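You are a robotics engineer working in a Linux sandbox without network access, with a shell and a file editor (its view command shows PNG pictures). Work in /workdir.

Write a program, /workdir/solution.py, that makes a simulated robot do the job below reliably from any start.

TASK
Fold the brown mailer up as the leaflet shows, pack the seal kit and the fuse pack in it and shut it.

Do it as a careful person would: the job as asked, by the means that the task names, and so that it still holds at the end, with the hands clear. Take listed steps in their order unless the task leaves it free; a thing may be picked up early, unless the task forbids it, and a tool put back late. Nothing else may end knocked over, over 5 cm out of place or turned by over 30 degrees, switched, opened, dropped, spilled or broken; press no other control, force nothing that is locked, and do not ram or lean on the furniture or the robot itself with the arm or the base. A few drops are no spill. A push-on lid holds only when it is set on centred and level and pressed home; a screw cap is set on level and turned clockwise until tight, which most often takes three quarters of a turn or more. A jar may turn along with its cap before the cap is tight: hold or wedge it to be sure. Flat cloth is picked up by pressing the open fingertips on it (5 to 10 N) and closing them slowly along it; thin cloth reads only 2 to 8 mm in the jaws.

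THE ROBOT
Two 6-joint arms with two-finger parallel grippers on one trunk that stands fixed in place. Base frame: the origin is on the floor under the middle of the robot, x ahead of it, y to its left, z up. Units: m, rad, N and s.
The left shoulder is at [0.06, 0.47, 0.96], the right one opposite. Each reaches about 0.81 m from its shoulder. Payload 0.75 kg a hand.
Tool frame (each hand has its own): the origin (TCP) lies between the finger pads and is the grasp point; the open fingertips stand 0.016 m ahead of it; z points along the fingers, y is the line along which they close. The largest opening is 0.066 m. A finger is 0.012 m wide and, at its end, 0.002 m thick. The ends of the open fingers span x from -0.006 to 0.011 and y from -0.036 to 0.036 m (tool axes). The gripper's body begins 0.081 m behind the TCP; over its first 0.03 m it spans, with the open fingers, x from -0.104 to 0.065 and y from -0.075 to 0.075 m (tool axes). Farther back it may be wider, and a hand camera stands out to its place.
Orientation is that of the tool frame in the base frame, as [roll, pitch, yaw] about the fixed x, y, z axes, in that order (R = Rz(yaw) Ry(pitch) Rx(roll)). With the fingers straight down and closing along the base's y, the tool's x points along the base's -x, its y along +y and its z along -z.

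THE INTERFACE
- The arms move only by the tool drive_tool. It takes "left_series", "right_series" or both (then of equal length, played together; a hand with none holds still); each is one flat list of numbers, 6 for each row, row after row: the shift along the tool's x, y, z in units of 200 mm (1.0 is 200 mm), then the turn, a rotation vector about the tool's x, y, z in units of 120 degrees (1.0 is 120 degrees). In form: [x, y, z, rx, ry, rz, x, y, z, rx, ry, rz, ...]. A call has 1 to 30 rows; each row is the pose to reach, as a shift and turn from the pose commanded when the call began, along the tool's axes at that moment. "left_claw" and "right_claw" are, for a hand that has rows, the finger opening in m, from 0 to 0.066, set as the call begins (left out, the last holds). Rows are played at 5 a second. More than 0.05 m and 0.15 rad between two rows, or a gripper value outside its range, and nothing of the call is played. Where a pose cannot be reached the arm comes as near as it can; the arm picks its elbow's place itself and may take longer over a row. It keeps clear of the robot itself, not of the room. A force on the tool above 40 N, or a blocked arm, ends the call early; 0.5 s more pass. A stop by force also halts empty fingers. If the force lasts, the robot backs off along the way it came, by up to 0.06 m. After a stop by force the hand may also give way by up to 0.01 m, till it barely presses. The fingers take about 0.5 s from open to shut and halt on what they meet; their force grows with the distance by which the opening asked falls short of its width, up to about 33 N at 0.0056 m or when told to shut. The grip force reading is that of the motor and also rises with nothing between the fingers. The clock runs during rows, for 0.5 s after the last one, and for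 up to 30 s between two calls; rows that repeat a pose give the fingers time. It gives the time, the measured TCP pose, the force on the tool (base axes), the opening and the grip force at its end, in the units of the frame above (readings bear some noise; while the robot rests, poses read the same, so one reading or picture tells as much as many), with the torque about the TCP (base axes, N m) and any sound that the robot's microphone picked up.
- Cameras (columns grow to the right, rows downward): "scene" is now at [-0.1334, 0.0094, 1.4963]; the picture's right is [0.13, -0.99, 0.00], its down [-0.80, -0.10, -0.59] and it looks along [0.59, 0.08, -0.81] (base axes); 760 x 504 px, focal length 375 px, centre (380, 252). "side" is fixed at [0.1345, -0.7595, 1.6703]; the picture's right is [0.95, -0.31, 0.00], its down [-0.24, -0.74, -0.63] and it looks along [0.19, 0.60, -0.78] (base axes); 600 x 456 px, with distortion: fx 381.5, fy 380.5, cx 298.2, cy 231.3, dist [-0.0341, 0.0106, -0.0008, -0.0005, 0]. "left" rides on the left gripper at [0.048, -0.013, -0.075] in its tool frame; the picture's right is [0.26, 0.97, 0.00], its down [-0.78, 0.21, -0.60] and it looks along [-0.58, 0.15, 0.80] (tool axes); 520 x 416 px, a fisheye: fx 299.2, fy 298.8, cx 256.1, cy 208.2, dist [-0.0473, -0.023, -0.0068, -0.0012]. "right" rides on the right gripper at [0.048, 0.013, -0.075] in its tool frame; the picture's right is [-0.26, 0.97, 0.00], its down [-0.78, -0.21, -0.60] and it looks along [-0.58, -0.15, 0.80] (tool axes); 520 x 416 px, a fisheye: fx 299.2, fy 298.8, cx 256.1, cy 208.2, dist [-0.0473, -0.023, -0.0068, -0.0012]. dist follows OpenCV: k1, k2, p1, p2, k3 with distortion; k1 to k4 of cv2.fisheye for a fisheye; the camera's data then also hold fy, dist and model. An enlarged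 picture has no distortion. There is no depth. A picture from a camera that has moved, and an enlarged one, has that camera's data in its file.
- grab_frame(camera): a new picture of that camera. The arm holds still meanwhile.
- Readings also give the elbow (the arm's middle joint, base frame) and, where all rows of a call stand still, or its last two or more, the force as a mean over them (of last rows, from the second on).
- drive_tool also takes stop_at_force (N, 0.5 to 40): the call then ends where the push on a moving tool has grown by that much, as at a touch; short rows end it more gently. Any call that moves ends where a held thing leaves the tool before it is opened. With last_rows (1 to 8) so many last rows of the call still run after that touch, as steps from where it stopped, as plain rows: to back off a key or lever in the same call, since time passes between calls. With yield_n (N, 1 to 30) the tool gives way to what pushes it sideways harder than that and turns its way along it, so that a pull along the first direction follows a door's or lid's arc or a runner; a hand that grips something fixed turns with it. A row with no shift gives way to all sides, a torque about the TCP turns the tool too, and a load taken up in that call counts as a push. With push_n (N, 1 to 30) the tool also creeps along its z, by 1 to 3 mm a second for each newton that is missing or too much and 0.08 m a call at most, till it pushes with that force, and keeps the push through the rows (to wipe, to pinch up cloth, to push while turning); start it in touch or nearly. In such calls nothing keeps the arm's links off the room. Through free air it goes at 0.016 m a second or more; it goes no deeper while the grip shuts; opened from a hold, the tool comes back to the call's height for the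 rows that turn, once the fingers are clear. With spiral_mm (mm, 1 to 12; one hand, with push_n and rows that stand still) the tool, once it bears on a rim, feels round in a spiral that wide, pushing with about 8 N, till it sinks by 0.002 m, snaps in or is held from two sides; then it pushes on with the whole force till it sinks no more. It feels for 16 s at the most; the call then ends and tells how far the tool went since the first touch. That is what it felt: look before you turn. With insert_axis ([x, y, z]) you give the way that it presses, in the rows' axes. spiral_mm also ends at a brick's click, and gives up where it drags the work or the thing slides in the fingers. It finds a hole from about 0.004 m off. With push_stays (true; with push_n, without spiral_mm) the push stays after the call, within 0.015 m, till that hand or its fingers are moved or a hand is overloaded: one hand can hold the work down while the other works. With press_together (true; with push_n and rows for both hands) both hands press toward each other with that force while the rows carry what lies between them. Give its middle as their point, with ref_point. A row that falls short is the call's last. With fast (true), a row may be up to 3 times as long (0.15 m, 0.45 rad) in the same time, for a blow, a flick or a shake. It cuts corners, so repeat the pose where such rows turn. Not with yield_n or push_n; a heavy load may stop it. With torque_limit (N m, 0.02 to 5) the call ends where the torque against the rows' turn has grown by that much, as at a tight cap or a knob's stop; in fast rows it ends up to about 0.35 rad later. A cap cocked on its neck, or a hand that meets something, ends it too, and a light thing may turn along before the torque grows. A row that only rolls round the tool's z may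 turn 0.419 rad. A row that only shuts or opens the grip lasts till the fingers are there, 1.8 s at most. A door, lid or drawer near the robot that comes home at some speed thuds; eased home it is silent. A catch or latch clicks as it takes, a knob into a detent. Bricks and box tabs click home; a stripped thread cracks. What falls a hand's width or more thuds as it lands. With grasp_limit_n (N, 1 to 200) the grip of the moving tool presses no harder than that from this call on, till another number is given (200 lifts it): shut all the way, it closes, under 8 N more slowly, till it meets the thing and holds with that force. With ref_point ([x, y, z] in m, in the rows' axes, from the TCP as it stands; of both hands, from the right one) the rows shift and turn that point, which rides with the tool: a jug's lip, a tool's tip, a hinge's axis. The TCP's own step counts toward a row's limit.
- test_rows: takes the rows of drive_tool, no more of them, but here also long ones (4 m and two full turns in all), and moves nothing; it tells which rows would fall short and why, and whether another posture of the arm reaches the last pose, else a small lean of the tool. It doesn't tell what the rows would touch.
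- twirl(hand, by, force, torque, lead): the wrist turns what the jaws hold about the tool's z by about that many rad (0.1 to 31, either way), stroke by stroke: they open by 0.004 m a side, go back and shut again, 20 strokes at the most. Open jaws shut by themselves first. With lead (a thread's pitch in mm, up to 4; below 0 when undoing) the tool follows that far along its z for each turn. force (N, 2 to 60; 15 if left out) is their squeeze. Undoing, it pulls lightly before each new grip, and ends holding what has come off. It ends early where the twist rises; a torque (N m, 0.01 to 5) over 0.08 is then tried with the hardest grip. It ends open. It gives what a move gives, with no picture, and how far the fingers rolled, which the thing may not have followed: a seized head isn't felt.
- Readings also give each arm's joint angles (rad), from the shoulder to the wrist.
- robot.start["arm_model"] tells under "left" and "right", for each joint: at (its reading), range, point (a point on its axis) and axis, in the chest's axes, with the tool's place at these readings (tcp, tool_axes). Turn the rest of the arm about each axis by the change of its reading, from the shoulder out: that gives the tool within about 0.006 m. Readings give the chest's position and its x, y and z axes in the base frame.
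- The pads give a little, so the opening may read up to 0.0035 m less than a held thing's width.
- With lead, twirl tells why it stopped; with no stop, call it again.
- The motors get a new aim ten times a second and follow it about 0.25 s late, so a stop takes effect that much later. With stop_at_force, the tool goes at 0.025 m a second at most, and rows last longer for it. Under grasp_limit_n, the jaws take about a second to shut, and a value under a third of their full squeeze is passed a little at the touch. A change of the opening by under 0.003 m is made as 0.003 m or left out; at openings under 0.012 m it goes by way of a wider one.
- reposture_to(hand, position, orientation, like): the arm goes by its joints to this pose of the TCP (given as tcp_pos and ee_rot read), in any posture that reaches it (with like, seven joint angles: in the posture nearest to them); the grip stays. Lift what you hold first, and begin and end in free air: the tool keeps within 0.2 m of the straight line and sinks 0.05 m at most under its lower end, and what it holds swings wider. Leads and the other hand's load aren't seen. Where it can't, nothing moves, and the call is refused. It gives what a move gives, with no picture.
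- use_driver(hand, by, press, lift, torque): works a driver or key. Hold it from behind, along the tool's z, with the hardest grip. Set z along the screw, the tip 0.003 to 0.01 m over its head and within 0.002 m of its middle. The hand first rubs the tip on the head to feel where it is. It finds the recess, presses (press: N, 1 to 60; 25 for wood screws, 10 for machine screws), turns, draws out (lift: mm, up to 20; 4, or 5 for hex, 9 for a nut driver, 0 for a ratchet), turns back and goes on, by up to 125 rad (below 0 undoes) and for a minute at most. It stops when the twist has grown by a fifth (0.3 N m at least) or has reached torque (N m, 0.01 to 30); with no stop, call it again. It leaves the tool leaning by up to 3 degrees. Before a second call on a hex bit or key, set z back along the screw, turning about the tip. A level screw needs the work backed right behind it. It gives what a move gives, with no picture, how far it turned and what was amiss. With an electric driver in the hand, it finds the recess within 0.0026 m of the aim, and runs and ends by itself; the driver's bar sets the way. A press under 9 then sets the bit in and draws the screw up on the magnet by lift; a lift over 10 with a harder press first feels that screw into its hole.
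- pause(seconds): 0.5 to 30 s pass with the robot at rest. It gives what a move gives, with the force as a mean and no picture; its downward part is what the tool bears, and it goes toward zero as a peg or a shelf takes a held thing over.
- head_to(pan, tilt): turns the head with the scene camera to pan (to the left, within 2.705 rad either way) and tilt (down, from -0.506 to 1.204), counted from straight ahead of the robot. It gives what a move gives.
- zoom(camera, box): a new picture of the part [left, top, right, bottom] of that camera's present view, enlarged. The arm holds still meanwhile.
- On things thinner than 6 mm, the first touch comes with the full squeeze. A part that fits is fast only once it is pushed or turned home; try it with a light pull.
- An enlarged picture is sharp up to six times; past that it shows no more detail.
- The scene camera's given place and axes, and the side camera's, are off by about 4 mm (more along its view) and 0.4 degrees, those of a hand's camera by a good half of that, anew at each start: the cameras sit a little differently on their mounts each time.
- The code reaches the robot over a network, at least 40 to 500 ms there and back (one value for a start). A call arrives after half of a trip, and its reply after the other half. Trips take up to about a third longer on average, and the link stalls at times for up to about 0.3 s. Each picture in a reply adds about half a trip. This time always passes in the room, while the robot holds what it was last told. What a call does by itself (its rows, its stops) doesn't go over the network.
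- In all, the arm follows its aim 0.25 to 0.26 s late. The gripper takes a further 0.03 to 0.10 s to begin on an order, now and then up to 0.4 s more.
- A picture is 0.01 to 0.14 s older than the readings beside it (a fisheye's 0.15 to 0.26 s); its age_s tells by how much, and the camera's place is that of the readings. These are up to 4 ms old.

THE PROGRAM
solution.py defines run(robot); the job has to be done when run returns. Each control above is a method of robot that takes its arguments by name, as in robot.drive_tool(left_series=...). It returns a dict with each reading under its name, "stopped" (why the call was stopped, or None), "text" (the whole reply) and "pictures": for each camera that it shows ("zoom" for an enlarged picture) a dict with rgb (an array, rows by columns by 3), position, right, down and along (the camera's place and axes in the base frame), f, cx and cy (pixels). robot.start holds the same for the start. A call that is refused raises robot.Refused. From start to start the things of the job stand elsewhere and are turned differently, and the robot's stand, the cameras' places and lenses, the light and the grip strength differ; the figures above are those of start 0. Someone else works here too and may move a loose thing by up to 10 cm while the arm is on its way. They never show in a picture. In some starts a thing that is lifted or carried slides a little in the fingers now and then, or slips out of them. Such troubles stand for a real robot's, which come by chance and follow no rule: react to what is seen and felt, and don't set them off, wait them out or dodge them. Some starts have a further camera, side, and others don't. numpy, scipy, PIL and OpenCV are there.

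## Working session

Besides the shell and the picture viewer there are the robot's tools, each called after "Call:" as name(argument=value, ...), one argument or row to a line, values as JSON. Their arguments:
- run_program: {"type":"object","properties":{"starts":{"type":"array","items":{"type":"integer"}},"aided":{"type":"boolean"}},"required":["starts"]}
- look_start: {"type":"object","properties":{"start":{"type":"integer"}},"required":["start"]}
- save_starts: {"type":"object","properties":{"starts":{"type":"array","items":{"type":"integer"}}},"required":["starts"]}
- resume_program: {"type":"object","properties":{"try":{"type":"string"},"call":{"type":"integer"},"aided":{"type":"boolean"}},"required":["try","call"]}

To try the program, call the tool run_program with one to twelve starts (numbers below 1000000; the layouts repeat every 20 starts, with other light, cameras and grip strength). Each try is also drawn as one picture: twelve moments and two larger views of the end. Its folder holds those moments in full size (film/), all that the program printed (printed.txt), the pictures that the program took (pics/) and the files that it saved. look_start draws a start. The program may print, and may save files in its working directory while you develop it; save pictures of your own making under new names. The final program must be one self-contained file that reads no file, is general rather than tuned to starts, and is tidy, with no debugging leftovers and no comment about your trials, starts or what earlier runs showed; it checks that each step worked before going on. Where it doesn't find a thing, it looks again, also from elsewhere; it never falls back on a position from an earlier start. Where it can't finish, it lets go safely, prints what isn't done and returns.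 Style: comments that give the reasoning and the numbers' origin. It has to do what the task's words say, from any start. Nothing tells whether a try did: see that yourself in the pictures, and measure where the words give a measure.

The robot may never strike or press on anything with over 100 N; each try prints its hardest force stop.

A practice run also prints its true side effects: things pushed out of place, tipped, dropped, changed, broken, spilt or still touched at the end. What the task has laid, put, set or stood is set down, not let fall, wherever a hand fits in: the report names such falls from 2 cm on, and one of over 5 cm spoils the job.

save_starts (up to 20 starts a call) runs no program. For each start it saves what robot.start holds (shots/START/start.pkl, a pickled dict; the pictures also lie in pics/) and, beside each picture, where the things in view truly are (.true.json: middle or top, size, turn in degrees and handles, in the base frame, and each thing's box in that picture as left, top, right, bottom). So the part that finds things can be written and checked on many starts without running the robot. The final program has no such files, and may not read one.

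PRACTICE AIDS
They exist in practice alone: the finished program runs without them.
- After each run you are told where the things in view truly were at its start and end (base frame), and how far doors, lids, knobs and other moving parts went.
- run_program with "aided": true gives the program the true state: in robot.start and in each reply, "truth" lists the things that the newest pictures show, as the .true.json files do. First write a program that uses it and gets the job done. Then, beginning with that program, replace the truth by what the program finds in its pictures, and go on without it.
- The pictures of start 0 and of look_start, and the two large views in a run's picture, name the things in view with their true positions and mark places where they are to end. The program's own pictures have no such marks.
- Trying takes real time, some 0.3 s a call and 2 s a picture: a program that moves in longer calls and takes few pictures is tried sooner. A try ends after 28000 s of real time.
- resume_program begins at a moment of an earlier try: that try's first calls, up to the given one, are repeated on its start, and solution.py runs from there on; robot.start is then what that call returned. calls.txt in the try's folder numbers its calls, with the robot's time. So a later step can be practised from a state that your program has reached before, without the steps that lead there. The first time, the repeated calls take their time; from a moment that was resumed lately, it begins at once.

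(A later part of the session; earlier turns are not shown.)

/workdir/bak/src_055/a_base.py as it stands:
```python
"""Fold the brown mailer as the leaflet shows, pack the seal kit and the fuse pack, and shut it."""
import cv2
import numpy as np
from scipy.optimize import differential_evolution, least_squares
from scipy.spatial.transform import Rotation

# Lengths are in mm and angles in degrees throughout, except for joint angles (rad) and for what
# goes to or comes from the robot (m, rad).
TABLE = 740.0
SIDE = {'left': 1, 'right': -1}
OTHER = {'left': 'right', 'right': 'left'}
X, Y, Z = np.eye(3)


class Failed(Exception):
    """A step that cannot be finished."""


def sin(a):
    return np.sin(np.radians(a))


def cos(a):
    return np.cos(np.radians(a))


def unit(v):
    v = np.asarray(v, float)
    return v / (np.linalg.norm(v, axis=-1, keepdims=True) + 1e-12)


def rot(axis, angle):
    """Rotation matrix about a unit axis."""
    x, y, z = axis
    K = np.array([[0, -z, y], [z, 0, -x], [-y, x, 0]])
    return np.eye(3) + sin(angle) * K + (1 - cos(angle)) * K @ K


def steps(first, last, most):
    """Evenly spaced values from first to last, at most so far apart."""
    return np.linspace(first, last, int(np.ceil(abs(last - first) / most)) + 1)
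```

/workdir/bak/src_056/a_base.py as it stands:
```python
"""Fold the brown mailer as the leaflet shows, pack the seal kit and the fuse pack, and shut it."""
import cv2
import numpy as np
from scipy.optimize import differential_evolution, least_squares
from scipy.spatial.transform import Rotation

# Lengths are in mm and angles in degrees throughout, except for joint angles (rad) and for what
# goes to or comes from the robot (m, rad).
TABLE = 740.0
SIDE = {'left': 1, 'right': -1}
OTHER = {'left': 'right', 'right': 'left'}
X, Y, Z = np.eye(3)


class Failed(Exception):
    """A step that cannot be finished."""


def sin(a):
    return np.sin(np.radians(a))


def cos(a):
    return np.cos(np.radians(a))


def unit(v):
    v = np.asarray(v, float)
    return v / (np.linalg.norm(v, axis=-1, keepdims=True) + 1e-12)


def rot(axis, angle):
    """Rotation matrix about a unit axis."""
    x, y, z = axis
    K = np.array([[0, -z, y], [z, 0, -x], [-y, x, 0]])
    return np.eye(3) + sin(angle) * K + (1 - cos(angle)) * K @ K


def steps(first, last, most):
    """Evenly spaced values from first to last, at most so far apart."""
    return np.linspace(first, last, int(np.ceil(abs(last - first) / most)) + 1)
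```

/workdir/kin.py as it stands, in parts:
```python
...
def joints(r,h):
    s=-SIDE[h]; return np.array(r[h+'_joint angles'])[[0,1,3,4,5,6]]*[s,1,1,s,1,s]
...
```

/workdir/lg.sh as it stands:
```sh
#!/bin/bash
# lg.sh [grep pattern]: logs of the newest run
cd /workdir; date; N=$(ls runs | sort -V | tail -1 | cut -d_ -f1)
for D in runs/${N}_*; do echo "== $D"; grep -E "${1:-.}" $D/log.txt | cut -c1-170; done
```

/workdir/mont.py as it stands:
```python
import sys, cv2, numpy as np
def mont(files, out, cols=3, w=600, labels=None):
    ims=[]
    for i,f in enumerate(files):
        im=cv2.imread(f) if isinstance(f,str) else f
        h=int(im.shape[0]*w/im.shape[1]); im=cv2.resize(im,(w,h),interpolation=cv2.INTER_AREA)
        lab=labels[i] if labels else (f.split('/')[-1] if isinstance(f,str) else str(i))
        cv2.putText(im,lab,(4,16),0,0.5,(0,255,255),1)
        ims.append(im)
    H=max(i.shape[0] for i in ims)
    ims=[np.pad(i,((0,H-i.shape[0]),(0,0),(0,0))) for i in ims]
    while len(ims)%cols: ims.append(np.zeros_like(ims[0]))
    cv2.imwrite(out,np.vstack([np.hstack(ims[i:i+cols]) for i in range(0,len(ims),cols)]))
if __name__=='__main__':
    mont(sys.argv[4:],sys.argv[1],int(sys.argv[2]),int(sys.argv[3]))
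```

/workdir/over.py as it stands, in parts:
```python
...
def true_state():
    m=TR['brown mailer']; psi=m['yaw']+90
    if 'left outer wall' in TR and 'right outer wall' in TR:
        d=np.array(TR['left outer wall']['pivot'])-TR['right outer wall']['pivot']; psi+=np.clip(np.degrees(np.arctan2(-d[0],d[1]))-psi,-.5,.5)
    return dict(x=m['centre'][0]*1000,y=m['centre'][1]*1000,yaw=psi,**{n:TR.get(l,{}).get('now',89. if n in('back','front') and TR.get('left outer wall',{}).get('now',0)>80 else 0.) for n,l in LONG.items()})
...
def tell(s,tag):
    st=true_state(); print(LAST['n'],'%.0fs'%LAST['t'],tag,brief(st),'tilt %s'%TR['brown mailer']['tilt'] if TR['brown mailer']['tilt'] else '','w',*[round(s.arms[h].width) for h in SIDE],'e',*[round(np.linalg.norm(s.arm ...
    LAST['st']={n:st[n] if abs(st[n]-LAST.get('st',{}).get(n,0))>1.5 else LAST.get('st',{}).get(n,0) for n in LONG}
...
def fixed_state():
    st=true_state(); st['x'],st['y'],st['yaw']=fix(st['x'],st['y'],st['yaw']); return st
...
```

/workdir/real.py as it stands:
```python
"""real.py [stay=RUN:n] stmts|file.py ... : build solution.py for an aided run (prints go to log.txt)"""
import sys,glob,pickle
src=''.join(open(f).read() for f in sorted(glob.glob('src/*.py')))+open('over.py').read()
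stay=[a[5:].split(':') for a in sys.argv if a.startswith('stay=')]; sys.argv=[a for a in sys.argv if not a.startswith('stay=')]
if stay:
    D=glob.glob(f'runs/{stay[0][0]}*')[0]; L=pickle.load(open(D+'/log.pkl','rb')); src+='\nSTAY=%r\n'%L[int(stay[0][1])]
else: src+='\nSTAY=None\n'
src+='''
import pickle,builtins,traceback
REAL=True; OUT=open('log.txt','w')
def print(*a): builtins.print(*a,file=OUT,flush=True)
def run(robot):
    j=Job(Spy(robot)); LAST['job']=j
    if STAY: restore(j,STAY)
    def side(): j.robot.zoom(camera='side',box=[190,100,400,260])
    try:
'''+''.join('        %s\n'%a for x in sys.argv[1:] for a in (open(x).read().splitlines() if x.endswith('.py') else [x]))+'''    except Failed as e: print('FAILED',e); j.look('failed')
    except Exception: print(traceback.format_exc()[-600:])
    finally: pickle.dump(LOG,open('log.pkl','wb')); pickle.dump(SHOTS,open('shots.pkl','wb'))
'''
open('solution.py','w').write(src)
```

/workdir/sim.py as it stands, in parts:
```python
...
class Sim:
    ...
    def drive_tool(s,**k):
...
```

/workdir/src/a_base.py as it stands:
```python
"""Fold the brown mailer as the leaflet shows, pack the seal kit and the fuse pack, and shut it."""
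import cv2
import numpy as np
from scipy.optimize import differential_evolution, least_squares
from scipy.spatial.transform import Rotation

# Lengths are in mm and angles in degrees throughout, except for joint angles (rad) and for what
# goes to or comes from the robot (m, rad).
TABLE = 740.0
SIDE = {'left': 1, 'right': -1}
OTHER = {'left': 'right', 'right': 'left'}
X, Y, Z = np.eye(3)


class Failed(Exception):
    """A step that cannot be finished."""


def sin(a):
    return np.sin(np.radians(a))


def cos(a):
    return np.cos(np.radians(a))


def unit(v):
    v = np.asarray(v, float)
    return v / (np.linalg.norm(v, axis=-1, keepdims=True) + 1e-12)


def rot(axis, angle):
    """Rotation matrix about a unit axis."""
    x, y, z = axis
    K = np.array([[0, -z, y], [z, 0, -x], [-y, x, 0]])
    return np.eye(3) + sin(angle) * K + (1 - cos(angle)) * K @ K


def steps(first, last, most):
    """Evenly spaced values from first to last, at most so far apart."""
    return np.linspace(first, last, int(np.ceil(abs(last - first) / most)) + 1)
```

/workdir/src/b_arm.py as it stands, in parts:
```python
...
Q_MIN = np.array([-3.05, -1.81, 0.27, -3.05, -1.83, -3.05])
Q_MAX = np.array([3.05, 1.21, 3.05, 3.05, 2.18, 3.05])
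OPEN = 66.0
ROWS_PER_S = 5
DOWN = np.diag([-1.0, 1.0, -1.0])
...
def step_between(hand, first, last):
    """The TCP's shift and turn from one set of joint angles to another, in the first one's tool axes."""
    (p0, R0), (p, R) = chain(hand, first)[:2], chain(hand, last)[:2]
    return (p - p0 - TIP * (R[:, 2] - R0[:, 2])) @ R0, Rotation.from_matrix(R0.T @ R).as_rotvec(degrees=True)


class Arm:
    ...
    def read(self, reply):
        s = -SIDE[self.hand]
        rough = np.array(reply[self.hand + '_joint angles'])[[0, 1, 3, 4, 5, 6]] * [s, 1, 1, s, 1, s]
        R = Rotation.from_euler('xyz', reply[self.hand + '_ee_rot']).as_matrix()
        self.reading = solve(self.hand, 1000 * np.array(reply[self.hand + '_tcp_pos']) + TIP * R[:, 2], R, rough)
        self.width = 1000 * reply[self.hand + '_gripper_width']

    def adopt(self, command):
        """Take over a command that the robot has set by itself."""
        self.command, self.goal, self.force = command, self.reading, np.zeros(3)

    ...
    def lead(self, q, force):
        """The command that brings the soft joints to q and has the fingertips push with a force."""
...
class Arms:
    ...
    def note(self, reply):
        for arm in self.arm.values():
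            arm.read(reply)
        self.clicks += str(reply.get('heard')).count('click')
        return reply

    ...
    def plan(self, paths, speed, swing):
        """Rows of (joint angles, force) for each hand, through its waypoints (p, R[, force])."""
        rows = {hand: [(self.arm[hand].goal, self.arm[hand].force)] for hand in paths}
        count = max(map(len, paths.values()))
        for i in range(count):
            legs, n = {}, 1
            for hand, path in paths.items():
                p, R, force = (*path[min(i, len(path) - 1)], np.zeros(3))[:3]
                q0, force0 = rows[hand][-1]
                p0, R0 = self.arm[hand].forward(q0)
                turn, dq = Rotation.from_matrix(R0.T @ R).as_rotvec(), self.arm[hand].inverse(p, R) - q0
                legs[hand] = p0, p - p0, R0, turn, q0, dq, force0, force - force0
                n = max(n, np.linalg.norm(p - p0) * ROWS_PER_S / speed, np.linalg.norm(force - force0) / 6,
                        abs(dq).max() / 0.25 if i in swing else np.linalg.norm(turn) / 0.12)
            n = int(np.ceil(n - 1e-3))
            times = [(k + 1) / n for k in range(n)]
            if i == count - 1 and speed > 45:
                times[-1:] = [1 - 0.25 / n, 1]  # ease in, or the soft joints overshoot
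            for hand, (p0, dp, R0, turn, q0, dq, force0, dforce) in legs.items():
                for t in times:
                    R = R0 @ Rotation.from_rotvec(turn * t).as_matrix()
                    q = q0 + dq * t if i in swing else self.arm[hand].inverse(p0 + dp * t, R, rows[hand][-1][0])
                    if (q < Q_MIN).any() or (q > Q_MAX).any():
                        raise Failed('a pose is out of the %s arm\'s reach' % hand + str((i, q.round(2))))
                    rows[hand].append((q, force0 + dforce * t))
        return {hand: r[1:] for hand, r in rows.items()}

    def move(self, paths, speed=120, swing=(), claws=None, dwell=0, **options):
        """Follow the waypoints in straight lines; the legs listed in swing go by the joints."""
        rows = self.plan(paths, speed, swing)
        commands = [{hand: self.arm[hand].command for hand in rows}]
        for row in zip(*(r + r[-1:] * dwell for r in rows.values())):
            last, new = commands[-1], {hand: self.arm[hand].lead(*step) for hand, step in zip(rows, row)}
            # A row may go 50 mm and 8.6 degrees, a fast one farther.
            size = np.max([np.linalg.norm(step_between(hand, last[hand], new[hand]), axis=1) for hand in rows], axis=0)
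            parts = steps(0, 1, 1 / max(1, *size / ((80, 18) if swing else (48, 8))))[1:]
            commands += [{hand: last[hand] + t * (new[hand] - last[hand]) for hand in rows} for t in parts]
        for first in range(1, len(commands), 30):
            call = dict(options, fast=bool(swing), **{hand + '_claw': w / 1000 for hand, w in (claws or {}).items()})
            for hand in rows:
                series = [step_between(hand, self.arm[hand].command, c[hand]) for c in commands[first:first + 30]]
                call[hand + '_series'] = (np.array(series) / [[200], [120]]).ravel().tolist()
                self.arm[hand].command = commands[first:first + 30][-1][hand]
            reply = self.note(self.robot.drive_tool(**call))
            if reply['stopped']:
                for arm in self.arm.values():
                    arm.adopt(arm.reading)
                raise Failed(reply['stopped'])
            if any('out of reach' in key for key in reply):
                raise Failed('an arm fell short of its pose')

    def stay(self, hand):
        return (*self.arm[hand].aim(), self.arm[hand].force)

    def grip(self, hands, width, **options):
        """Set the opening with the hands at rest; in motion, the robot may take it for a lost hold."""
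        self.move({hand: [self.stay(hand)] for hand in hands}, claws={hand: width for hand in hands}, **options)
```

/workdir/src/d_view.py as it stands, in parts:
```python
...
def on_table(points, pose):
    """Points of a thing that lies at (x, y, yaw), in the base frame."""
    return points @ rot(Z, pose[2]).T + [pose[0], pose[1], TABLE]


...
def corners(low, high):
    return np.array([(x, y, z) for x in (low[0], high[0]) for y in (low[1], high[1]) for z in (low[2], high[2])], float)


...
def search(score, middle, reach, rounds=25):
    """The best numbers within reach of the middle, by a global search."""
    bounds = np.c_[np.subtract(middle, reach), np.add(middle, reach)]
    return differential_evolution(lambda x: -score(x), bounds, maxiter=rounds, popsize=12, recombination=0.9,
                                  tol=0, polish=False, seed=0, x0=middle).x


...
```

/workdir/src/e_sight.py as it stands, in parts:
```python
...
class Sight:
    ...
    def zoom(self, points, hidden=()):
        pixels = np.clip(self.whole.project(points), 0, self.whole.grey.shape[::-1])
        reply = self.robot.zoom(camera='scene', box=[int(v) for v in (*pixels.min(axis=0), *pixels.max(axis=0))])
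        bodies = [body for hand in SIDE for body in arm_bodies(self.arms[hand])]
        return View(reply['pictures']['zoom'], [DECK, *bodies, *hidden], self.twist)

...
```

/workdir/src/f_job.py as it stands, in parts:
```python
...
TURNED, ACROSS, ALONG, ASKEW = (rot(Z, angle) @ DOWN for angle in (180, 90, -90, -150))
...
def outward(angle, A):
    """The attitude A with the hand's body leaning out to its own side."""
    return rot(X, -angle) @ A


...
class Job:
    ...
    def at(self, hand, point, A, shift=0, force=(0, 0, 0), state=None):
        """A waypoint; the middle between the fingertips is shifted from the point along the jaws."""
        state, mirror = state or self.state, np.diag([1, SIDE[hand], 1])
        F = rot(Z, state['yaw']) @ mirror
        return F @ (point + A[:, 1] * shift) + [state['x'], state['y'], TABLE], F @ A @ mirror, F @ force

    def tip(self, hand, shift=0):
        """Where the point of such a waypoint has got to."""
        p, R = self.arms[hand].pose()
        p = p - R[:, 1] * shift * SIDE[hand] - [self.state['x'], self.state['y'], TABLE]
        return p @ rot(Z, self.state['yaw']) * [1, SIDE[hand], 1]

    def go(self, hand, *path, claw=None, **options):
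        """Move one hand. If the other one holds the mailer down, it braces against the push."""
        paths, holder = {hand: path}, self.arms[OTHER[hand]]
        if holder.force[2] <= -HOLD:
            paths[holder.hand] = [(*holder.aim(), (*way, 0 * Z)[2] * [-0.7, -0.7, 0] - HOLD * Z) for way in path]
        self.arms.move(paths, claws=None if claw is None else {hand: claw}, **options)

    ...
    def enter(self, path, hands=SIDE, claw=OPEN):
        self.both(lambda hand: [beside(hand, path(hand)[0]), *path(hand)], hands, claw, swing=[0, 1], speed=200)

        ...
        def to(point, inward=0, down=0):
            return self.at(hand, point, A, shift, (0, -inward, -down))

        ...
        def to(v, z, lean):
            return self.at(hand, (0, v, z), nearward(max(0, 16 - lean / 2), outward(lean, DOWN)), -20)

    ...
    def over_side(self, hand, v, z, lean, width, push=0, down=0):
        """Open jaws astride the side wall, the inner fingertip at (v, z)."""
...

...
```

Call:
resume_program(
  try="056_start8",
  call=176,
  aided=true,
)

```text
start 8: the program ran to its end; ended at 423 s after 13 calls; force stops 0; side effects: spares mailer left side is still touched; spares mailer left inner is still touched; picture: runs/058_start8/film.png
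truly, at the start (base frame, m): brown mailer middle [0.254, -0.029, 0.741], turned -66.0 degrees; seal kit middle [0.517, 0.317, 0.749], turned 60.0 degrees; brown mailer inside top [0.257, -0.027, 0.743], turned -66.0 degrees; fuse pack middle [0.529, -0.331, 0.749], turned 45.0 degrees; brown mailer left back ear middle [0.287, 0.118, 0.741], turned to 0.0 degrees (shut 90.0, open 0.0); brown mailer left lid wing middle [0.374, 0.145, 0.741], turned to 0.0 degrees (shut 90.0, open 0.0); brown mailer back wall middle [0.337, 0.008, 0.741], turned to -0.0 degrees (shut 90.0, open 0.0); brown mailer lid middle [0.418, 0.043, 0.741], turned to -0.0 degrees (shut 90.0, open 0.0); brown mailer right wall top middle [0.32, -0.18, 0.741], turned to 0.0 degrees (shut 90.0, open 0.0); brown mailer right outer wall middle [0.306, -0.148, 0.741], turned to -0.0 degrees (shut 90.0, open 0.0); brown mailer left outer wall middle [0.201, 0.09, 0.741], turned to -0.0 degrees (shut 90.0, open 0.0); brown mailer right inner wall middle [0.333, -0.211, 0.741], turned to 0.0 degrees (shut 90.0, open 0.0); brown mailer left wall top middle [0.187, 0.122, 0.741], turned to 0.0 degrees (shut 90.0, open 0.0); brown mailer right back ear middle [0.384, -0.104, 0.741], turned to 0.0 degrees (shut 90.0, open 0.0); brown mailer right front ear middle [0.221, -0.176, 0.741], turned to -0.0 degrees (shut 90.0, open 0.0); brown mailer tuck flap middle [0.496, 0.077, 0.741], turned to -0.0 degrees (shut 90.0, open 0.0)
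truly, at the end (base frame, m): brown mailer middle [0.418, -0.005, 0.741], turned -89.0 degrees; seal kit middle [0.421, 0.399, 0.749], turned 91.0 degrees; brown mailer inside top [0.422, -0.005, 0.743], turned -89.0 degrees; fuse pack middle [0.424, -0.393, 0.749], turned 90.0 degrees; brown mailer left outer wall middle [0.416, 0.093, 0.773], turned to 90.4 degrees (shut 90.0, open 0.0); brown mailer left inner wall middle [0.416, 0.086, 0.776], turned to 112.8 degrees (shut 90.0, open 0.0); brown mailer left front ear middle [0.383, 0.089, 0.772], turned to 90.0 degrees (shut 90.0, open 0.0); brown mailer left wall top middle [0.416, 0.089, 0.806], turned to 67.1 degrees (shut 90.0, open 0.0); brown mailer left back ear middle [0.452, 0.09, 0.774], turned to 90.0 degrees (shut 90.0, open 0.0); brown mailer front wall middle [0.358, -0.006, 0.773], turned to 89.1 degrees (shut 90.0, open 0.0); brown mailer back wall middle [0.48, -0.004, 0.773], turned to 85.0 degrees (shut 90.0, open 0.0); brown mailer left lid wing middle [0.506, 0.106, 0.857], turned to 0.0 degrees (shut 90.0, open 0.0); brown mailer lid middle [0.507, -0.004, 0.856], turned to -20.5 degrees (shut 90.0, open 0.0); brown mailer right inner wall middle [0.421, -0.204, 0.743], turned to 0.5 degrees (shut 90.0, open 0.0); brown mailer right front ear middle [0.356, -0.127, 0.772], turned to -8.7 degrees (shut 90.0, open 0.0); brown mailer right outer wall middle [0.42, -0.135, 0.742], turned to 0.3 degrees (shut 90.0, open 0.0)
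truly, parts that move: brown mailer left back ear turns from 90 (shut) to 0 (open) degrees: 0 at the start, 0 to 90 on the way, 90 at the end; brown mailer left lid wing turns from 90 (shut) to 0 (open) degrees: 0 at the start, 0 to 0 on the way, 0 at the end; brown mailer back wall turns from 90 (shut) to 0 (open) degrees: -0 at the start, -0 to 86.7 on the way, 85 at the end; brown mailer lid turns from 90 (shut) to 0 (open) degrees: -0 at the start, -20.6 to -0 on the way, -20.5 at the end; brown mailer right wall top turns from 90 (shut) to 0 (open) degrees: 0 at the start, 0 to 0 on the way, 0 at the end; brown mailer right outer wall turns from 90 (shut) to 0 (open) degrees: -0 at the start, -0 to 3.3 on the way, 0.3 at the end; brown mailer left outer wall turns from 90 (shut) to 0 (open) degrees: -0 at the start, -0 to 90.4 on the way, 90.4 at the end; brown mailer right inner wall turns from 90 (shut) to 0 (open) degrees: 0 at the start, 0 to 0.6 on the way, 0.5 at the end
```

```bash
cd /workdir; ./lg.sh
```

```text
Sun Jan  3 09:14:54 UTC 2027
== runs/058_start8
179 409s up [-9.2 54.3 53.7] 415 2 0.6 | front=90 back=86 lid=-21 lfe=89 lbe=89 lo=85 lt=62 li=72 rfe=-9 rbe=-9 ro=3 tilt 5 w 50 30 e 3 2
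180 411s 24 [-9.6 67.7 57. ] 416 -9 0.5 | lo=88 lt=69 li=88 tilt 5 w 22 30 e 2 2
181 412s 50 [-8.8 79.7 47.2] 416 1 0.0 |  tilt 3 w 22 30 e 3 2
182 413s 40 [-10.3  81.3  36.6] 415 1 0.5 | li=92  w 22 30 e 5 2
183 415s 22 [-9.  80.3 21.1] 415 1 0.5 | lo=90 lt=71 li=95 ro=0  w 23 30 e 2 2
184 417s pinch [-7.2 87.2 21.4] 417 -4 0.6 | lt=67 li=112  w 10 30 e 3 2
185 419s loose [-7.6 86.9 21.3] 417 -4 0.9 |   w 11 30 e 3 2
186 420s drag [-7.6 86.2 15.5] 417 -4 1.2 |   w 12 30 e 6 2
187 421s hard [-6.4 86.1 16.1] 418 -5 0.6 |   w 10 30 e 6 2
188 423s drag [-6.3 86.  15.1] 418 -5 0.9 |   w 10 30 e 6 2
```

```bash
cd /workdir; cat > tmp/x.py <<'E'
h='left'; to=lambda *w:j.over_side(h,*w)
def T(t): j.tell(t+' '+str(j.tip(h,j.arms[h].width/2).round(1))+str([true_state()[k] for k in('front','back','left top','left inner')]))
j.arms.grip([h],32); T('32')
j.go(h,to(69,20,-9,32,0,1),speed=30); T('20')
j.arms.grip([h],0); T('pinch')
j.arms.grip([h],0,grasp_limit_n=3); T('loose')
j.sight.zoom(on_table(corners((-70,60,30),(70,120,70)),(419,-10,0)))
j.state=fixed_state(); A=outward(25,ALONG)
j.enter(lambda h:[j.at(h,(-45,-60,120),A),j.at(h,(-45,-60,50),A)],['right'],0); T('in')
j.go('right',j.at('right',(-57,-60,50),A),speed=20); T('57')
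j.go('right',j.at('right',(-63,-60,50),A),speed=20); T('63')
j.go('right',j.at('right',(-45,-60,50),A),speed=20); T('back')
j.go(h,to(69,18,-9,32,0,6),speed=30); T('drag')
E
python real.py stay=056_start8:176 tmp/x.py
```

```text
(no output)
```

Call:
resume_program(
  try="056_start8",
  call=176,
  aided=true,
)

```text
start 8: the program ran to its end; ended at 419 s after 9 calls; force stops 0; side effects: spares mailer left side is still touched; spares mailer left inner is still touched; picture: runs/059_start8/film.png
truly, at the start (base frame, m): brown mailer middle [0.254, -0.029, 0.741], turned -66.0 degrees; seal kit middle [0.517, 0.317, 0.749], turned 60.0 degrees; brown mailer inside top [0.257, -0.027, 0.743], turned -66.0 degrees; fuse pack middle [0.529, -0.331, 0.749], turned 45.0 degrees; brown mailer left back ear middle [0.287, 0.118, 0.741], turned to 0.0 degrees (shut 90.0, open 0.0); brown mailer left lid wing middle [0.374, 0.145, 0.741], turned to 0.0 degrees (shut 90.0, open 0.0); brown mailer back wall middle [0.337, 0.008, 0.741], turned to -0.0 degrees (shut 90.0, open 0.0); brown mailer lid middle [0.418, 0.043, 0.741], turned to -0.0 degrees (shut 90.0, open 0.0); brown mailer right wall top middle [0.32, -0.18, 0.741], turned to 0.0 degrees (shut 90.0, open 0.0); brown mailer right outer wall middle [0.306, -0.148, 0.741], turned to -0.0 degrees (shut 90.0, open 0.0); brown mailer left outer wall middle [0.201, 0.09, 0.741], turned to -0.0 degrees (shut 90.0, open 0.0); brown mailer right inner wall middle [0.333, -0.211, 0.741], turned to 0.0 degrees (shut 90.0, open 0.0); brown mailer left wall top middle [0.187, 0.122, 0.741], turned to 0.0 degrees (shut 90.0, open 0.0); brown mailer right back ear middle [0.384, -0.104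, 0.741], turned to 0.0 degrees (shut 90.0, open 0.0); brown mailer right front ear middle [0.221, -0.176, 0.741], turned to -0.0 degrees (shut 90.0, open 0.0); brown mailer tuck flap middle [0.496, 0.077, 0.741], turned to -0.0 degrees (shut 90.0, open 0.0)
truly, at the end (base frame, m): brown mailer middle [0.419, -0.01, 0.741], turned -89.0 degrees; seal kit middle [0.421, 0.399, 0.749], turned 91.0 degrees; brown mailer inside top [0.423, -0.01, 0.743], turned -89.0 degrees; fuse pack middle [0.424, -0.393, 0.749], turned 90.0 degrees; brown mailer left inner wall middle [0.417, 0.082, 0.776], turned to 111.5 degrees (shut 90.0, open 0.0); brown mailer left outer wall middle [0.417, 0.088, 0.773], turned to 90.4 degrees (shut 90.0, open 0.0); brown mailer left front ear middle [0.384, 0.084, 0.772], turned to 90.0 degrees (shut 90.0, open 0.0); brown mailer left wall top middle [0.417, 0.085, 0.806], turned to 68.4 degrees (shut 90.0, open 0.0); brown mailer left back ear middle [0.452, 0.086, 0.773], turned to 90.0 degrees (shut 90.0, open 0.0); brown mailer front wall middle [0.36, -0.011, 0.773], turned to 89.4 degrees (shut 90.0, open 0.0); brown mailer lid middle [0.506, -0.008, 0.857], turned to -20.6 degrees (shut 90.0, open 0.0); brown mailer back wall middle [0.48, -0.009, 0.773], turned to 86.2 degrees (shut 90.0, open 0.0); brown mailer left lid wing middle [0.504, 0.102, 0.857], turned to 0.0 degrees (shut 90.0, open 0.0); brown mailer tuck flap middle [0.541, -0.007, 0.934], turned to -0.0 degrees (shut 90.0, open 0.0); brown mailer right lid wing middle [0.508, -0.118, 0.857], turned to 0.1 degrees (shut 90.0, open 0.0); brown mailer right front ear middle [0.358, -0.132, 0.772], turned to -8.7 degrees (shut 90.0, open 0.0)
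truly, parts that move: brown mailer left back ear turns from 90 (shut) to 0 (open) degrees: 0 at the start, 0 to 90 on the way, 90 at the end; brown mailer left lid wing turns from 90 (shut) to 0 (open) degrees: 0 at the start, 0 to 0 on the way, 0 at the end; brown mailer back wall turns from 90 (shut) to 0 (open) degrees: -0 at the start, -0 to 86.7 on the way, 86.2 at the end; brown mailer lid turns from 90 (shut) to 0 (open) degrees: -0 at the start, -20.6 to -0 on the way, -20.6 at the end; brown mailer right wall top turns from 90 (shut) to 0 (open) degrees: 0 at the start, 0 to 0 on the way, 0 at the end; brown mailer right outer wall turns from 90 (shut) to 0 (open) degrees: -0 at the start, -0 to 0.2 on the way, 0 at the end; brown mailer left outer wall turns from 90 (shut) to 0 (open) degrees: -0 at the start, -0 to 90.4 on the way, 90.4 at the end; brown mailer right inner wall turns from 90 (shut) to 0 (open) degrees: 0 at the start, 0 to 0 on the way, -0 at the end
```

```bash
cd /workdir; ./lg.sh; python mont.py tmp/a.png 2 600 $(ls runs/058*/pics/*zoom.png runs/059*/pics/*zoom.png)
```

```text
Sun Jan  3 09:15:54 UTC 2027
== runs/059_start8
179 409s 32 [-9.8 65.7 28.5][89.9, 86.5, 69.9, 83.6] 417 -5 0.5 | front=90 back=86 lid=-21 lfe=90 lbe=90 lo=90 lt=70 li=84 rfe=-9 rbe=-9  w 32 30 e 3 2
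180 410s 20 [-8.5 67.6 21.5][89.6, 86.3, 74.7, 84.8] 417 -5 0.6 | lo=89 lt=75  w 31 30 e 2 2
181 412s pinch [-7.2 80.8 20.7][89.4, 86.2, 68.4, 111.6] 419 -10 1.2 | lo=90 lt=68 li=112  w 10 30 e 2 2
182 414s loose [-7.5 80.8 20.7][89.4, 86.2, 68.4, 111.5] 419 -10 1.2 |   w 11 30 e 2 2
  > 184 right hand out of reach, approached as far as the arm can row 14 (row 14: the arm would meet the other arm; short by 0.004 m and 0.0 rad)
FAILED an arm fell short of its pose
185 418s failed 419 -10 1.2 |   w 11 0 e 2 94
```

View /workdir/tmp/a.png

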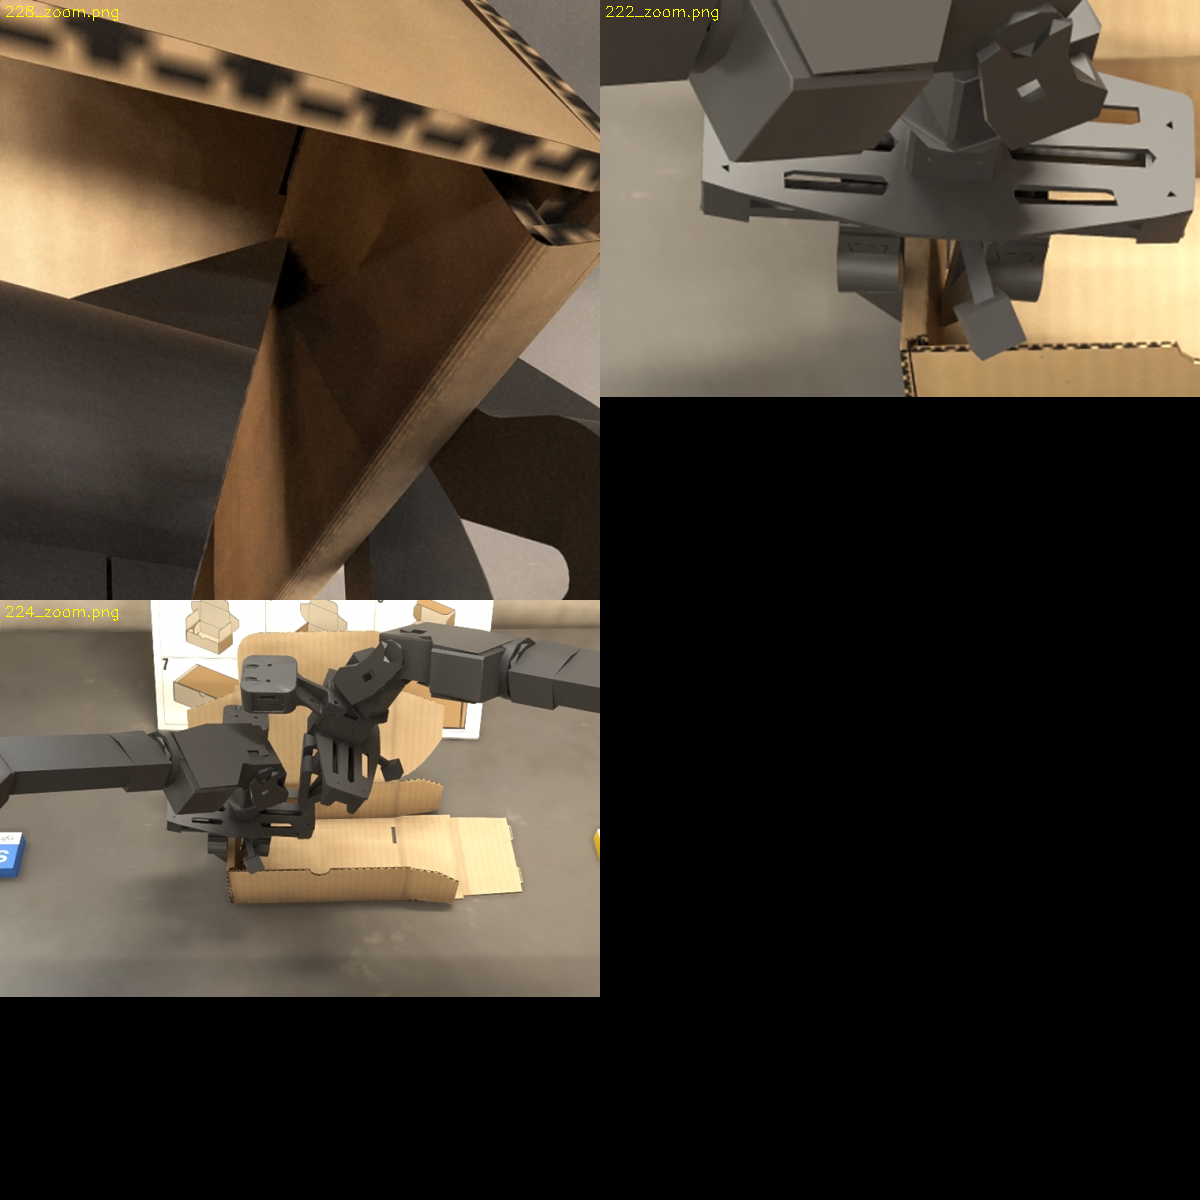

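```bash
cd /workdir; cat > tmp/x.py <<'E'
h='left'; to=lambda *w:j.over_side(h,*w)
def T(t): j.tell(t+' '+str(j.tip(h,j.arms[h].width/2).round(1))+str([true_state()[k] for k in('left outer','left top','left inner')]))
j.arms.grip([h],32); T('32')
j.go(h,to(69,20,-9,32,0,1),to(69,22,8,32,0,1),speed=30); T('20')
j.arms.grip([h],0); T('pinch')
j.go(h,to(80,20,0,10,0,3),speed=30); T('0')
j.go(h,to(80,19,-9,10,0,3),speed=30); T('-9')
j.go(h,to(80,18,-16,10,0,3),speed=30); T('-16')
j.go(h,to(80,19,-9,10,0,3),speed=30); T('-9')
j.arms.grip([h],0,grasp_limit_n=10); T('loose')
j.go(h,to(80,17,-9,10,0,18),speed=30); T('drag')
E
python real.py stay=056_start8:176 tmp/x.py
```

```text
(no output)
```

Call:
resume_program(
  try="056_start8",
  call=176,
  aided=true,
)

```text
start 8: the program ran to its end; ended at 422 s after 11 calls; force stops 0; side effects: spares mailer left side is still touched; spares mailer left inner is still touched; picture: runs/060_start8/film.png
truly, at the start (base frame, m): brown mailer middle [0.254, -0.029, 0.741], turned -66.0 degrees; seal kit middle [0.517, 0.317, 0.749], turned 60.0 degrees; brown mailer inside top [0.257, -0.027, 0.743], turned -66.0 degrees; fuse pack middle [0.529, -0.331, 0.749], turned 45.0 degrees; brown mailer left back ear middle [0.287, 0.118, 0.741], turned to 0.0 degrees (shut 90.0, open 0.0); brown mailer left lid wing middle [0.374, 0.145, 0.741], turned to 0.0 degrees (shut 90.0, open 0.0); brown mailer back wall middle [0.337, 0.008, 0.741], turned to -0.0 degrees (shut 90.0, open 0.0); brown mailer lid middle [0.418, 0.043, 0.741], turned to -0.0 degrees (shut 90.0, open 0.0); brown mailer right wall top middle [0.32, -0.18, 0.741], turned to 0.0 degrees (shut 90.0, open 0.0); brown mailer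 right outer wall middle [0.306, -0.148, 0.741], turned to -0.0 degrees (shut 90.0, open 0.0); brown mailer left outer wall middle [0.201, 0.09, 0.741], turned to -0.0 degrees (shut 90.0, open 0.0); brown mailer right inner wall middle [0.333, -0.211, 0.741], turned to 0.0 degrees (shut 90.0, open 0.0); brown mailer left wall top middle [0.187, 0.122, 0.741], turned to 0.0 degrees (shut 90.0, open 0.0); brown mailer right back ear middle [0.384, -0.104, 0.741], turned to 0.0 degrees (shut 90.0, open 0.0); brown mailer right front ear middle [0.221, -0.176, 0.741], turned to -0.0 degrees (shut 90.0, open 0.0); brown mailer tuck flap middle [0.496, 0.077, 0.741], turned to -0.0 degrees (shut 90.0, open 0.0)
truly, at the end (base frame, m): brown mailer middle [0.418, -0.012, 0.741], turned -88.0 degrees; seal kit middle [0.421, 0.399, 0.749], turned 91.0 degrees; brown mailer inside top [0.422, -0.012, 0.743], turned -88.0 degrees; fuse pack middle [0.424, -0.393, 0.749], turned 90.0 degrees; brown mailer left outer wall middle [0.415, 0.086, 0.773], turned to 90.4 degrees (shut 90.0, open 0.0); brown mailer left front ear middle [0.382, 0.081, 0.772], turned to 90.0 degrees (shut 90.0, open 0.0); brown mailer left inner wall middle [0.415, 0.079, 0.776], turned to 111.4 degrees (shut 90.0, open 0.0); brown mailer left wall top middle [0.415, 0.082, 0.806], turned to 68.6 degrees (shut 90.0, open 0.0); brown mailer left back ear middle [0.451, 0.084, 0.774], turned to 90.0 degrees (shut 90.0, open 0.0); brown mailer front wall middle [0.359, -0.014, 0.773], turned to 89.5 degrees (shut 90.0, open 0.0); brown mailer back wall middle [0.48, -0.01, 0.773], turned to 84.6 degrees (shut 90.0, open 0.0); brown mailer left lid wing middle [0.505, 0.101, 0.856], turned to 0.0 degrees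 (shut 90.0, open 0.0); brown mailer lid middle [0.509, -0.009, 0.856], turned to -20.6 degrees (shut 90.0, open 0.0); brown mailer right inner wall middle [0.425, -0.211, 0.742], turned to 0.0 degrees (shut 90.0, open 0.0); brown mailer right front ear middle [0.359, -0.135, 0.772], turned to -8.7 degrees (shut 90.0, open 0.0); brown mailer right outer wall middle [0.423, -0.142, 0.742], turned to 0.3 degrees (shut 90.0, open 0.0)
truly, parts that move: brown mailer left back ear turns from 90 (shut) to 0 (open) degrees: 0 at the start, 0 to 90 on the way, 90 at the end; brown mailer left lid wing turns from 90 (shut) to 0 (open) degrees: 0 at the start, 0 to 0 on the way, 0 at the end; brown mailer back wall turns from 90 (shut) to 0 (open) degrees: -0 at the start, -0 to 86.7 on the way, 84.6 at the end; brown mailer lid turns from 90 (shut) to 0 (open) degrees: -0 at the start, -20.6 to -0 on the way, -20.6 at the end; brown mailer right wall top turns from 90 (shut) to 0 (open) degrees: 0 at the start, 0 to 0 on the way, -0 at the end; brown mailer right outer wall turns from 90 (shut) to 0 (open) degrees: -0 at the start, -0 to 2.2 on the way, 0.3 at the end; brown mailer left outer wall turns from 90 (shut) to 0 (open) degrees: -0 at the start, -0 to 90.4 on the way, 90.4 at the end; brown mailer right inner wall turns from 90 (shut) to 0 (open) degrees: 0 at the start, 0 to 0 on the way, 0 at the end
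```

```bash
cd /workdir; ./lg.sh
```

```text
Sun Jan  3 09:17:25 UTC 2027
== runs/060_start8
179 409s 32 [-9.8 64.9 28.6][90.4, 69.2, 83.1] 417 -5 0.9 | front=90 back=86 lid=-20 lfe=90 lbe=90 lo=90 lt=69 li=83 rfe=-9 rbe=-9  w 32 30 e 3 2
180 411s 20 [-8.1 69.8 21.5][88.0, 70.0, 84.8] 418 1 -0.9 | lo=88 li=85  w 32 30 e 1 2
181 413s pinch [-7.6 82.2 19.5][90.0, 69.8, 110.2] 417 -11 -0.9 | back=85 lo=90 li=110 tilt 7 w 8 30 e 2 2
182 414s 0 [-8.  83.  18.8][90.0, 70.8, 109.3] 419 -8 0.5 | lt=71  w 8 30 e 2 2
183 415s -9 [-6.6 81.7 20.7][90.4, 71.8, 108.3] 420 -9 0.3 | li=108 tilt 1 w 10 30 e 3 2
184 417s -16 [-5.8 76.3 22.9][90.4, 72.8, 107.3] 421 -14 0.9 | lt=73 ro=2 tilt 2 w 14 30 e 6 2
185 418s -9 [-8.  77.  20.8][90.4, 67.4, 112.6] 420 -14 1.7 | lt=67 li=113 tilt 1 w 9 30 e 4 2
186 420s loose [-8.4 77.8 20.8][90.3, 67.5, 112.4] 420 -13 1.5 |  tilt 1 w 10 30 e 3 2
187 422s drag [-11.9  78.7   7.5][90.4, 68.5, 111.5] 418 -12 2.0 | ro=0  w 11 30 e 10 2
```

```bash
cd /workdir; cat > tmp/x.py <<'E'
h='left'; to=lambda *w:j.over_side(h,*w)
def T(t): j.tell(t+' '+str(j.tip(h,j.arms[h].width/2).round(1))+str([true_state()[k] for k in('left outer','left top','left inner')]))
j.arms.grip([h],32); j.go(h,to(69,20,-9,32,0,1),speed=30); j.arms.grip([h],0); T('pinch')
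j.arms.grip([h],50); T('open')
j.go(h,to(50,30,0,50),to(52,50,15,50),to(62,62,38,50),speed=40); T('up')
j.go(h,to(80,65,55,36),claw=36,speed=60); T('lean')
j.go(h,to(80,57,55,36,1,6),speed=30); T('6')
j.go(h,to(80,54,55,36,1,12),speed=30); T('12')
j.go(h,to(80,52,55,36,1,18),speed=30); T('18')
j.go(h,to(72,45,35,36,0,3),to(66,30,10,36,0,2),to(65,20,-9,36,0,1),speed=40); T('down')
j.arms.grip([h],0); T('pinch')
j.arms.grip([h],0,grasp_limit_n=4); T('loose')
j.go(h,to(65,18,-9,36,0,7),speed=30); T('drag')
E
python real.py stay=056_start8:176 tmp/x.py
```

```text
(no output)
```

Call:
resume_program(
  try="056_start8",
  call=176,
  aided=true,
)

```text
start 8: the program ran to its end; ended at 419 s after 9 calls; force stops 0; side effects: spares mailer left side is still touched; spares mailer left inner is still touched; picture: runs/061_start8/film.png
truly, at the start (base frame, m): brown mailer middle [0.254, -0.029, 0.741], turned -66.0 degrees; seal kit middle [0.517, 0.317, 0.749], turned 60.0 degrees; brown mailer inside top [0.257, -0.027, 0.743], turned -66.0 degrees; fuse pack middle [0.529, -0.331, 0.749], turned 45.0 degrees; brown mailer left back ear middle [0.287, 0.118, 0.741], turned to 0.0 degrees (shut 90.0, open 0.0); brown mailer left lid wing middle [0.374, 0.145, 0.741], turned to 0.0 degrees (shut 90.0, open 0.0); brown mailer back wall middle [0.337, 0.008, 0.741], turned to -0.0 degrees (shut 90.0, open 0.0); brown mailer lid middle [0.418, 0.043, 0.741], turned to -0.0 degrees (shut 90.0, open 0.0); brown mailer right wall top middle [0.32, -0.18, 0.741], turned to 0.0 degrees (shut 90.0, open 0.0); brown mailer right outer wall middle [0.306, -0.148, 0.741], turned to -0.0 degrees (shut 90.0, open 0.0); brown mailer left outer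 wall middle [0.201, 0.09, 0.741], turned to -0.0 degrees (shut 90.0, open 0.0); brown mailer right inner wall middle [0.333, -0.211, 0.741], turned to 0.0 degrees (shut 90.0, open 0.0); brown mailer left wall top middle [0.187, 0.122, 0.741], turned to 0.0 degrees (shut 90.0, open 0.0); brown mailer right back ear middle [0.384, -0.104, 0.741], turned to 0.0 degrees (shut 90.0, open 0.0); brown mailer right front ear middle [0.221, -0.176, 0.741], turned to -0.0 degrees (shut 90.0, open 0.0); brown mailer tuck flap middle [0.496, 0.077, 0.741], turned to -0.0 degrees (shut 90.0, open 0.0)
truly, at the end (base frame, m): brown mailer middle [0.419, -0.01, 0.741], turned -93.0 degrees; seal kit middle [0.421, 0.399, 0.749], turned 91.0 degrees; brown mailer inside top [0.423, -0.01, 0.743], turned -93.0 degrees; fuse pack middle [0.424, -0.393, 0.749], turned 90.0 degrees; brown mailer left wall top middle [0.424, 0.103, 0.805], turned to 42.0 degrees (shut 90.0, open 0.0); brown mailer left outer wall middle [0.423, 0.096, 0.772], turned to 74.9 degrees (shut 90.0, open 0.0); brown mailer left inner wall middle [0.422, 0.071, 0.801], turned to 77.3 degrees (shut 90.0, open 0.0); brown mailer left front ear middle [0.389, 0.087, 0.772], turned to 88.2 degrees (shut 90.0, open 0.0); brown mailer left back ear middle [0.458, 0.084, 0.774], turned to 87.4 degrees (shut 90.0, open 0.0); brown mailer left lid wing middle [0.511, 0.096, 0.857], turned to 0.0 degrees (shut 90.0, open 0.0); brown mailer front wall middle [0.359, -0.007, 0.773], turned to 88.7 degrees (shut 90.0, open 0.0); brown mailer back wall middle [0.48, -0.013, 0.773], turned to 85.8 degrees (shut 90.0, open 0.0); brown mailer lid middle [0.506, -0.014, 0.857], turned to -20.5 degrees (shut 90.0, open 0.0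); brown mailer right inner wall middle [0.41, -0.209, 0.742], turned to -0.0 degrees (shut 90.0, open 0.0); brown mailer tuck flap middle [0.542, -0.016, 0.934], turned to -0.0 degrees (shut 90.0, open 0.0); brown mailer right wall top middle [0.411, -0.175, 0.742], turned to -0.0 degrees (shut 90.0, open 0.0)
truly, parts that move: brown mailer left back ear turns from 90 (shut) to 0 (open) degrees: 0 at the start, 0 to 90 on the way, 87.4 at the end; brown mailer left lid wing turns from 90 (shut) to 0 (open) degrees: 0 at the start, 0 to 0 on the way, 0 at the end; brown mailer back wall turns from 90 (shut) to 0 (open) degrees: -0 at the start, -0 to 86.7 on the way, 85.8 at the end; brown mailer lid turns from 90 (shut) to 0 (open) degrees: -0 at the start, -20.6 to -0 on the way, -20.5 at the end; brown mailer right wall top turns from 90 (shut) to 0 (open) degrees: 0 at the start, 0 to 0 on the way, -0 at the end; brown mailer right outer wall turns from 90 (shut) to 0 (open) degrees: -0 at the start, -0 to 0.4 on the way, 0.4 at the end; brown mailer left outer wall turns from 90 (shut) to 0 (open) degrees: -0 at the start, -0 to 90.4 on the way, 74.9 at the end; brown mailer right inner wall turns from 90 (shut) to 0 (open) degrees: 0 at the start, 0 to 0 on the way, -0 at the end
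```

```bash
cd /workdir; ./lg.sh
```

```text
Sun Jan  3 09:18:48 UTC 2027
== runs/061_start8
181 412s pinch [-5.5 80.2 21.3][90.4, 68.1, 111.9] 420 -11 0.6 | front=90 back=86 lid=-21 lfe=90 lbe=90 lo=90 lt=68 li=112 rfe=-9 rbe=-9  w 10 30 e 3 2
182 414s open [-4.6 59.2 18.5][88.3, 62.8, 95.0] 420 -11 0.5 | lo=88 lt=63 li=95  w 50 30 e 3 2
183 417s up [-6.4 63.7 62.8][73.3, 46.9, 70.7] 421 -7 -0.6 | lfe=88 lbe=87 lo=73 lt=47 li=71  w 50 30 e 2 2
STOP 184 stopped in row 4 (left hand): the held thing left the tool; the commanded pose is now the 
FAILED stopped in row 4 (left hand): the held thing left the tool; the commanded pose is now the measured one
185 419s failed 419 -10 -2.5 | lo=75 lt=42 li=77  w 35 30 e 0 0
```

```bash
cd /workdir; python - <<'E'
s=open('src/b_arm.py').read()
old=s[s.index('    def move(self'):s.index('    def stay(self')]
new='''    def move(self, paths, speed=120, swing=(), claws=None, dwell=0, laden=False, **options):
        """Follow the waypoints in straight lines; the legs listed in swing go by the joints."""
        rows = self.plan(paths, speed, swing)
        idle = {hand: arm.command for hand, arm in self.arm.items()}
        wanted = [dict(idle, **{hand: self.arm[hand].lead(*step) for hand, step in zip(rows, row)})
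                  for row in zip(*(r + r[-1:] * dwell for r in rows.values()))]
        options.update({hand + '_claw': width / 1000 for hand, width in (claws or {}).items()}, fast=bool(swing))
        hands = list(rows)
        while wanted:
            wanted = self.shorten(wanted, bool(swing))
            reply = self.play(wanted[:30], hands, options)
            if any('out of reach' in key for key in reply):
                raise Failed('an arm fell short of its pose')
            done = 30
            if reply['stopped']:
                # Any stop sets both arms' commands to their readings. Card that slides out from
                # between open jaws counts as a lost hold, which is no reason to give up.
                harmless = 'left the tool' in reply['stopped'] and not laden
                for arm in self.arm.values():
                    arm.command = arm.reading
                    if not harmless:
                        arm.adopt(arm.reading)
                if not harmless:
                    raise Failed(reply['stopped'])
                row = re.search(r'row (\\d+)', reply['stopped'])
                done, hands = max(1, int(row[1]) - 1) if row else 29, list(SIDE)
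                wanted.append(wanted[-1])
            wanted = wanted[done:]

    def shorten(self, wanted, fast):
        """Split up commands: a row may go 50 mm and 8.6 degrees, a fast one farther."""
        commands = [{hand: arm.command for hand, arm in self.arm.items()}]
        for new in wanted:
            last = commands[-1]
            size = np.max([np.linalg.norm(step_between(hand, last[hand], new[hand]), axis=1) for hand in SIDE], axis=0)
            parts = steps(0, 1, 1 / max(1, *size / ((80, 18) if fast else (48, 8))))[1:]
            commands += [{hand: last[hand] + t * (new[hand] - last[hand]) for hand in SIDE} for t in parts]
        return commands[1:]

    def play(self, commands, hands, options):
        series = {}
        for hand in hands:
            rows = [step_between(hand, self.arm[hand].command, command[hand]) for command in commands]
            series[hand + '_series'] = (np.array(rows) / [[200], [120]]).ravel().tolist()
            self.arm[hand].command = commands[-1][hand]
        return self.note(self.robot.drive_tool(**series, **options))

'''
s=s.replace(old,new)
s=s.replace('''                    if (q < Q_MIN).any() or (q > Q_MAX).any():
                        raise Failed('a pose is out of the %s arm\\'s reach' % hand + str((i, q.round(2))))
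                    rows[hand].append((q, force0 + dforce * t))''','''                    within = np.clip(q, Q_MIN, Q_MAX)
                    if (abs(q - within) > SHORTFALL).any():
                        raise Failed('a pose is out of the %s arm\\'s reach' % hand + str((i, q.round(2))))
                    rows[hand].append((within, force0 + dforce * t))''')
s=s.replace('OPEN = 66.0\n','SHORTFALL = np.array([0, 0, 0, 0, 0, 0.3])  # a little less roll leaves the fingertips in place\nOPEN = 66.0\n')
open('src/b_arm.py','w').write(s)
s=open('src/a_base.py').read().replace('import cv2\n','import re\n\nimport cv2\n'); open('src/a_base.py','w').write(s)
E
python real.py stay=056_start8:176 tmp/x.py
```

```text
(no output)
```

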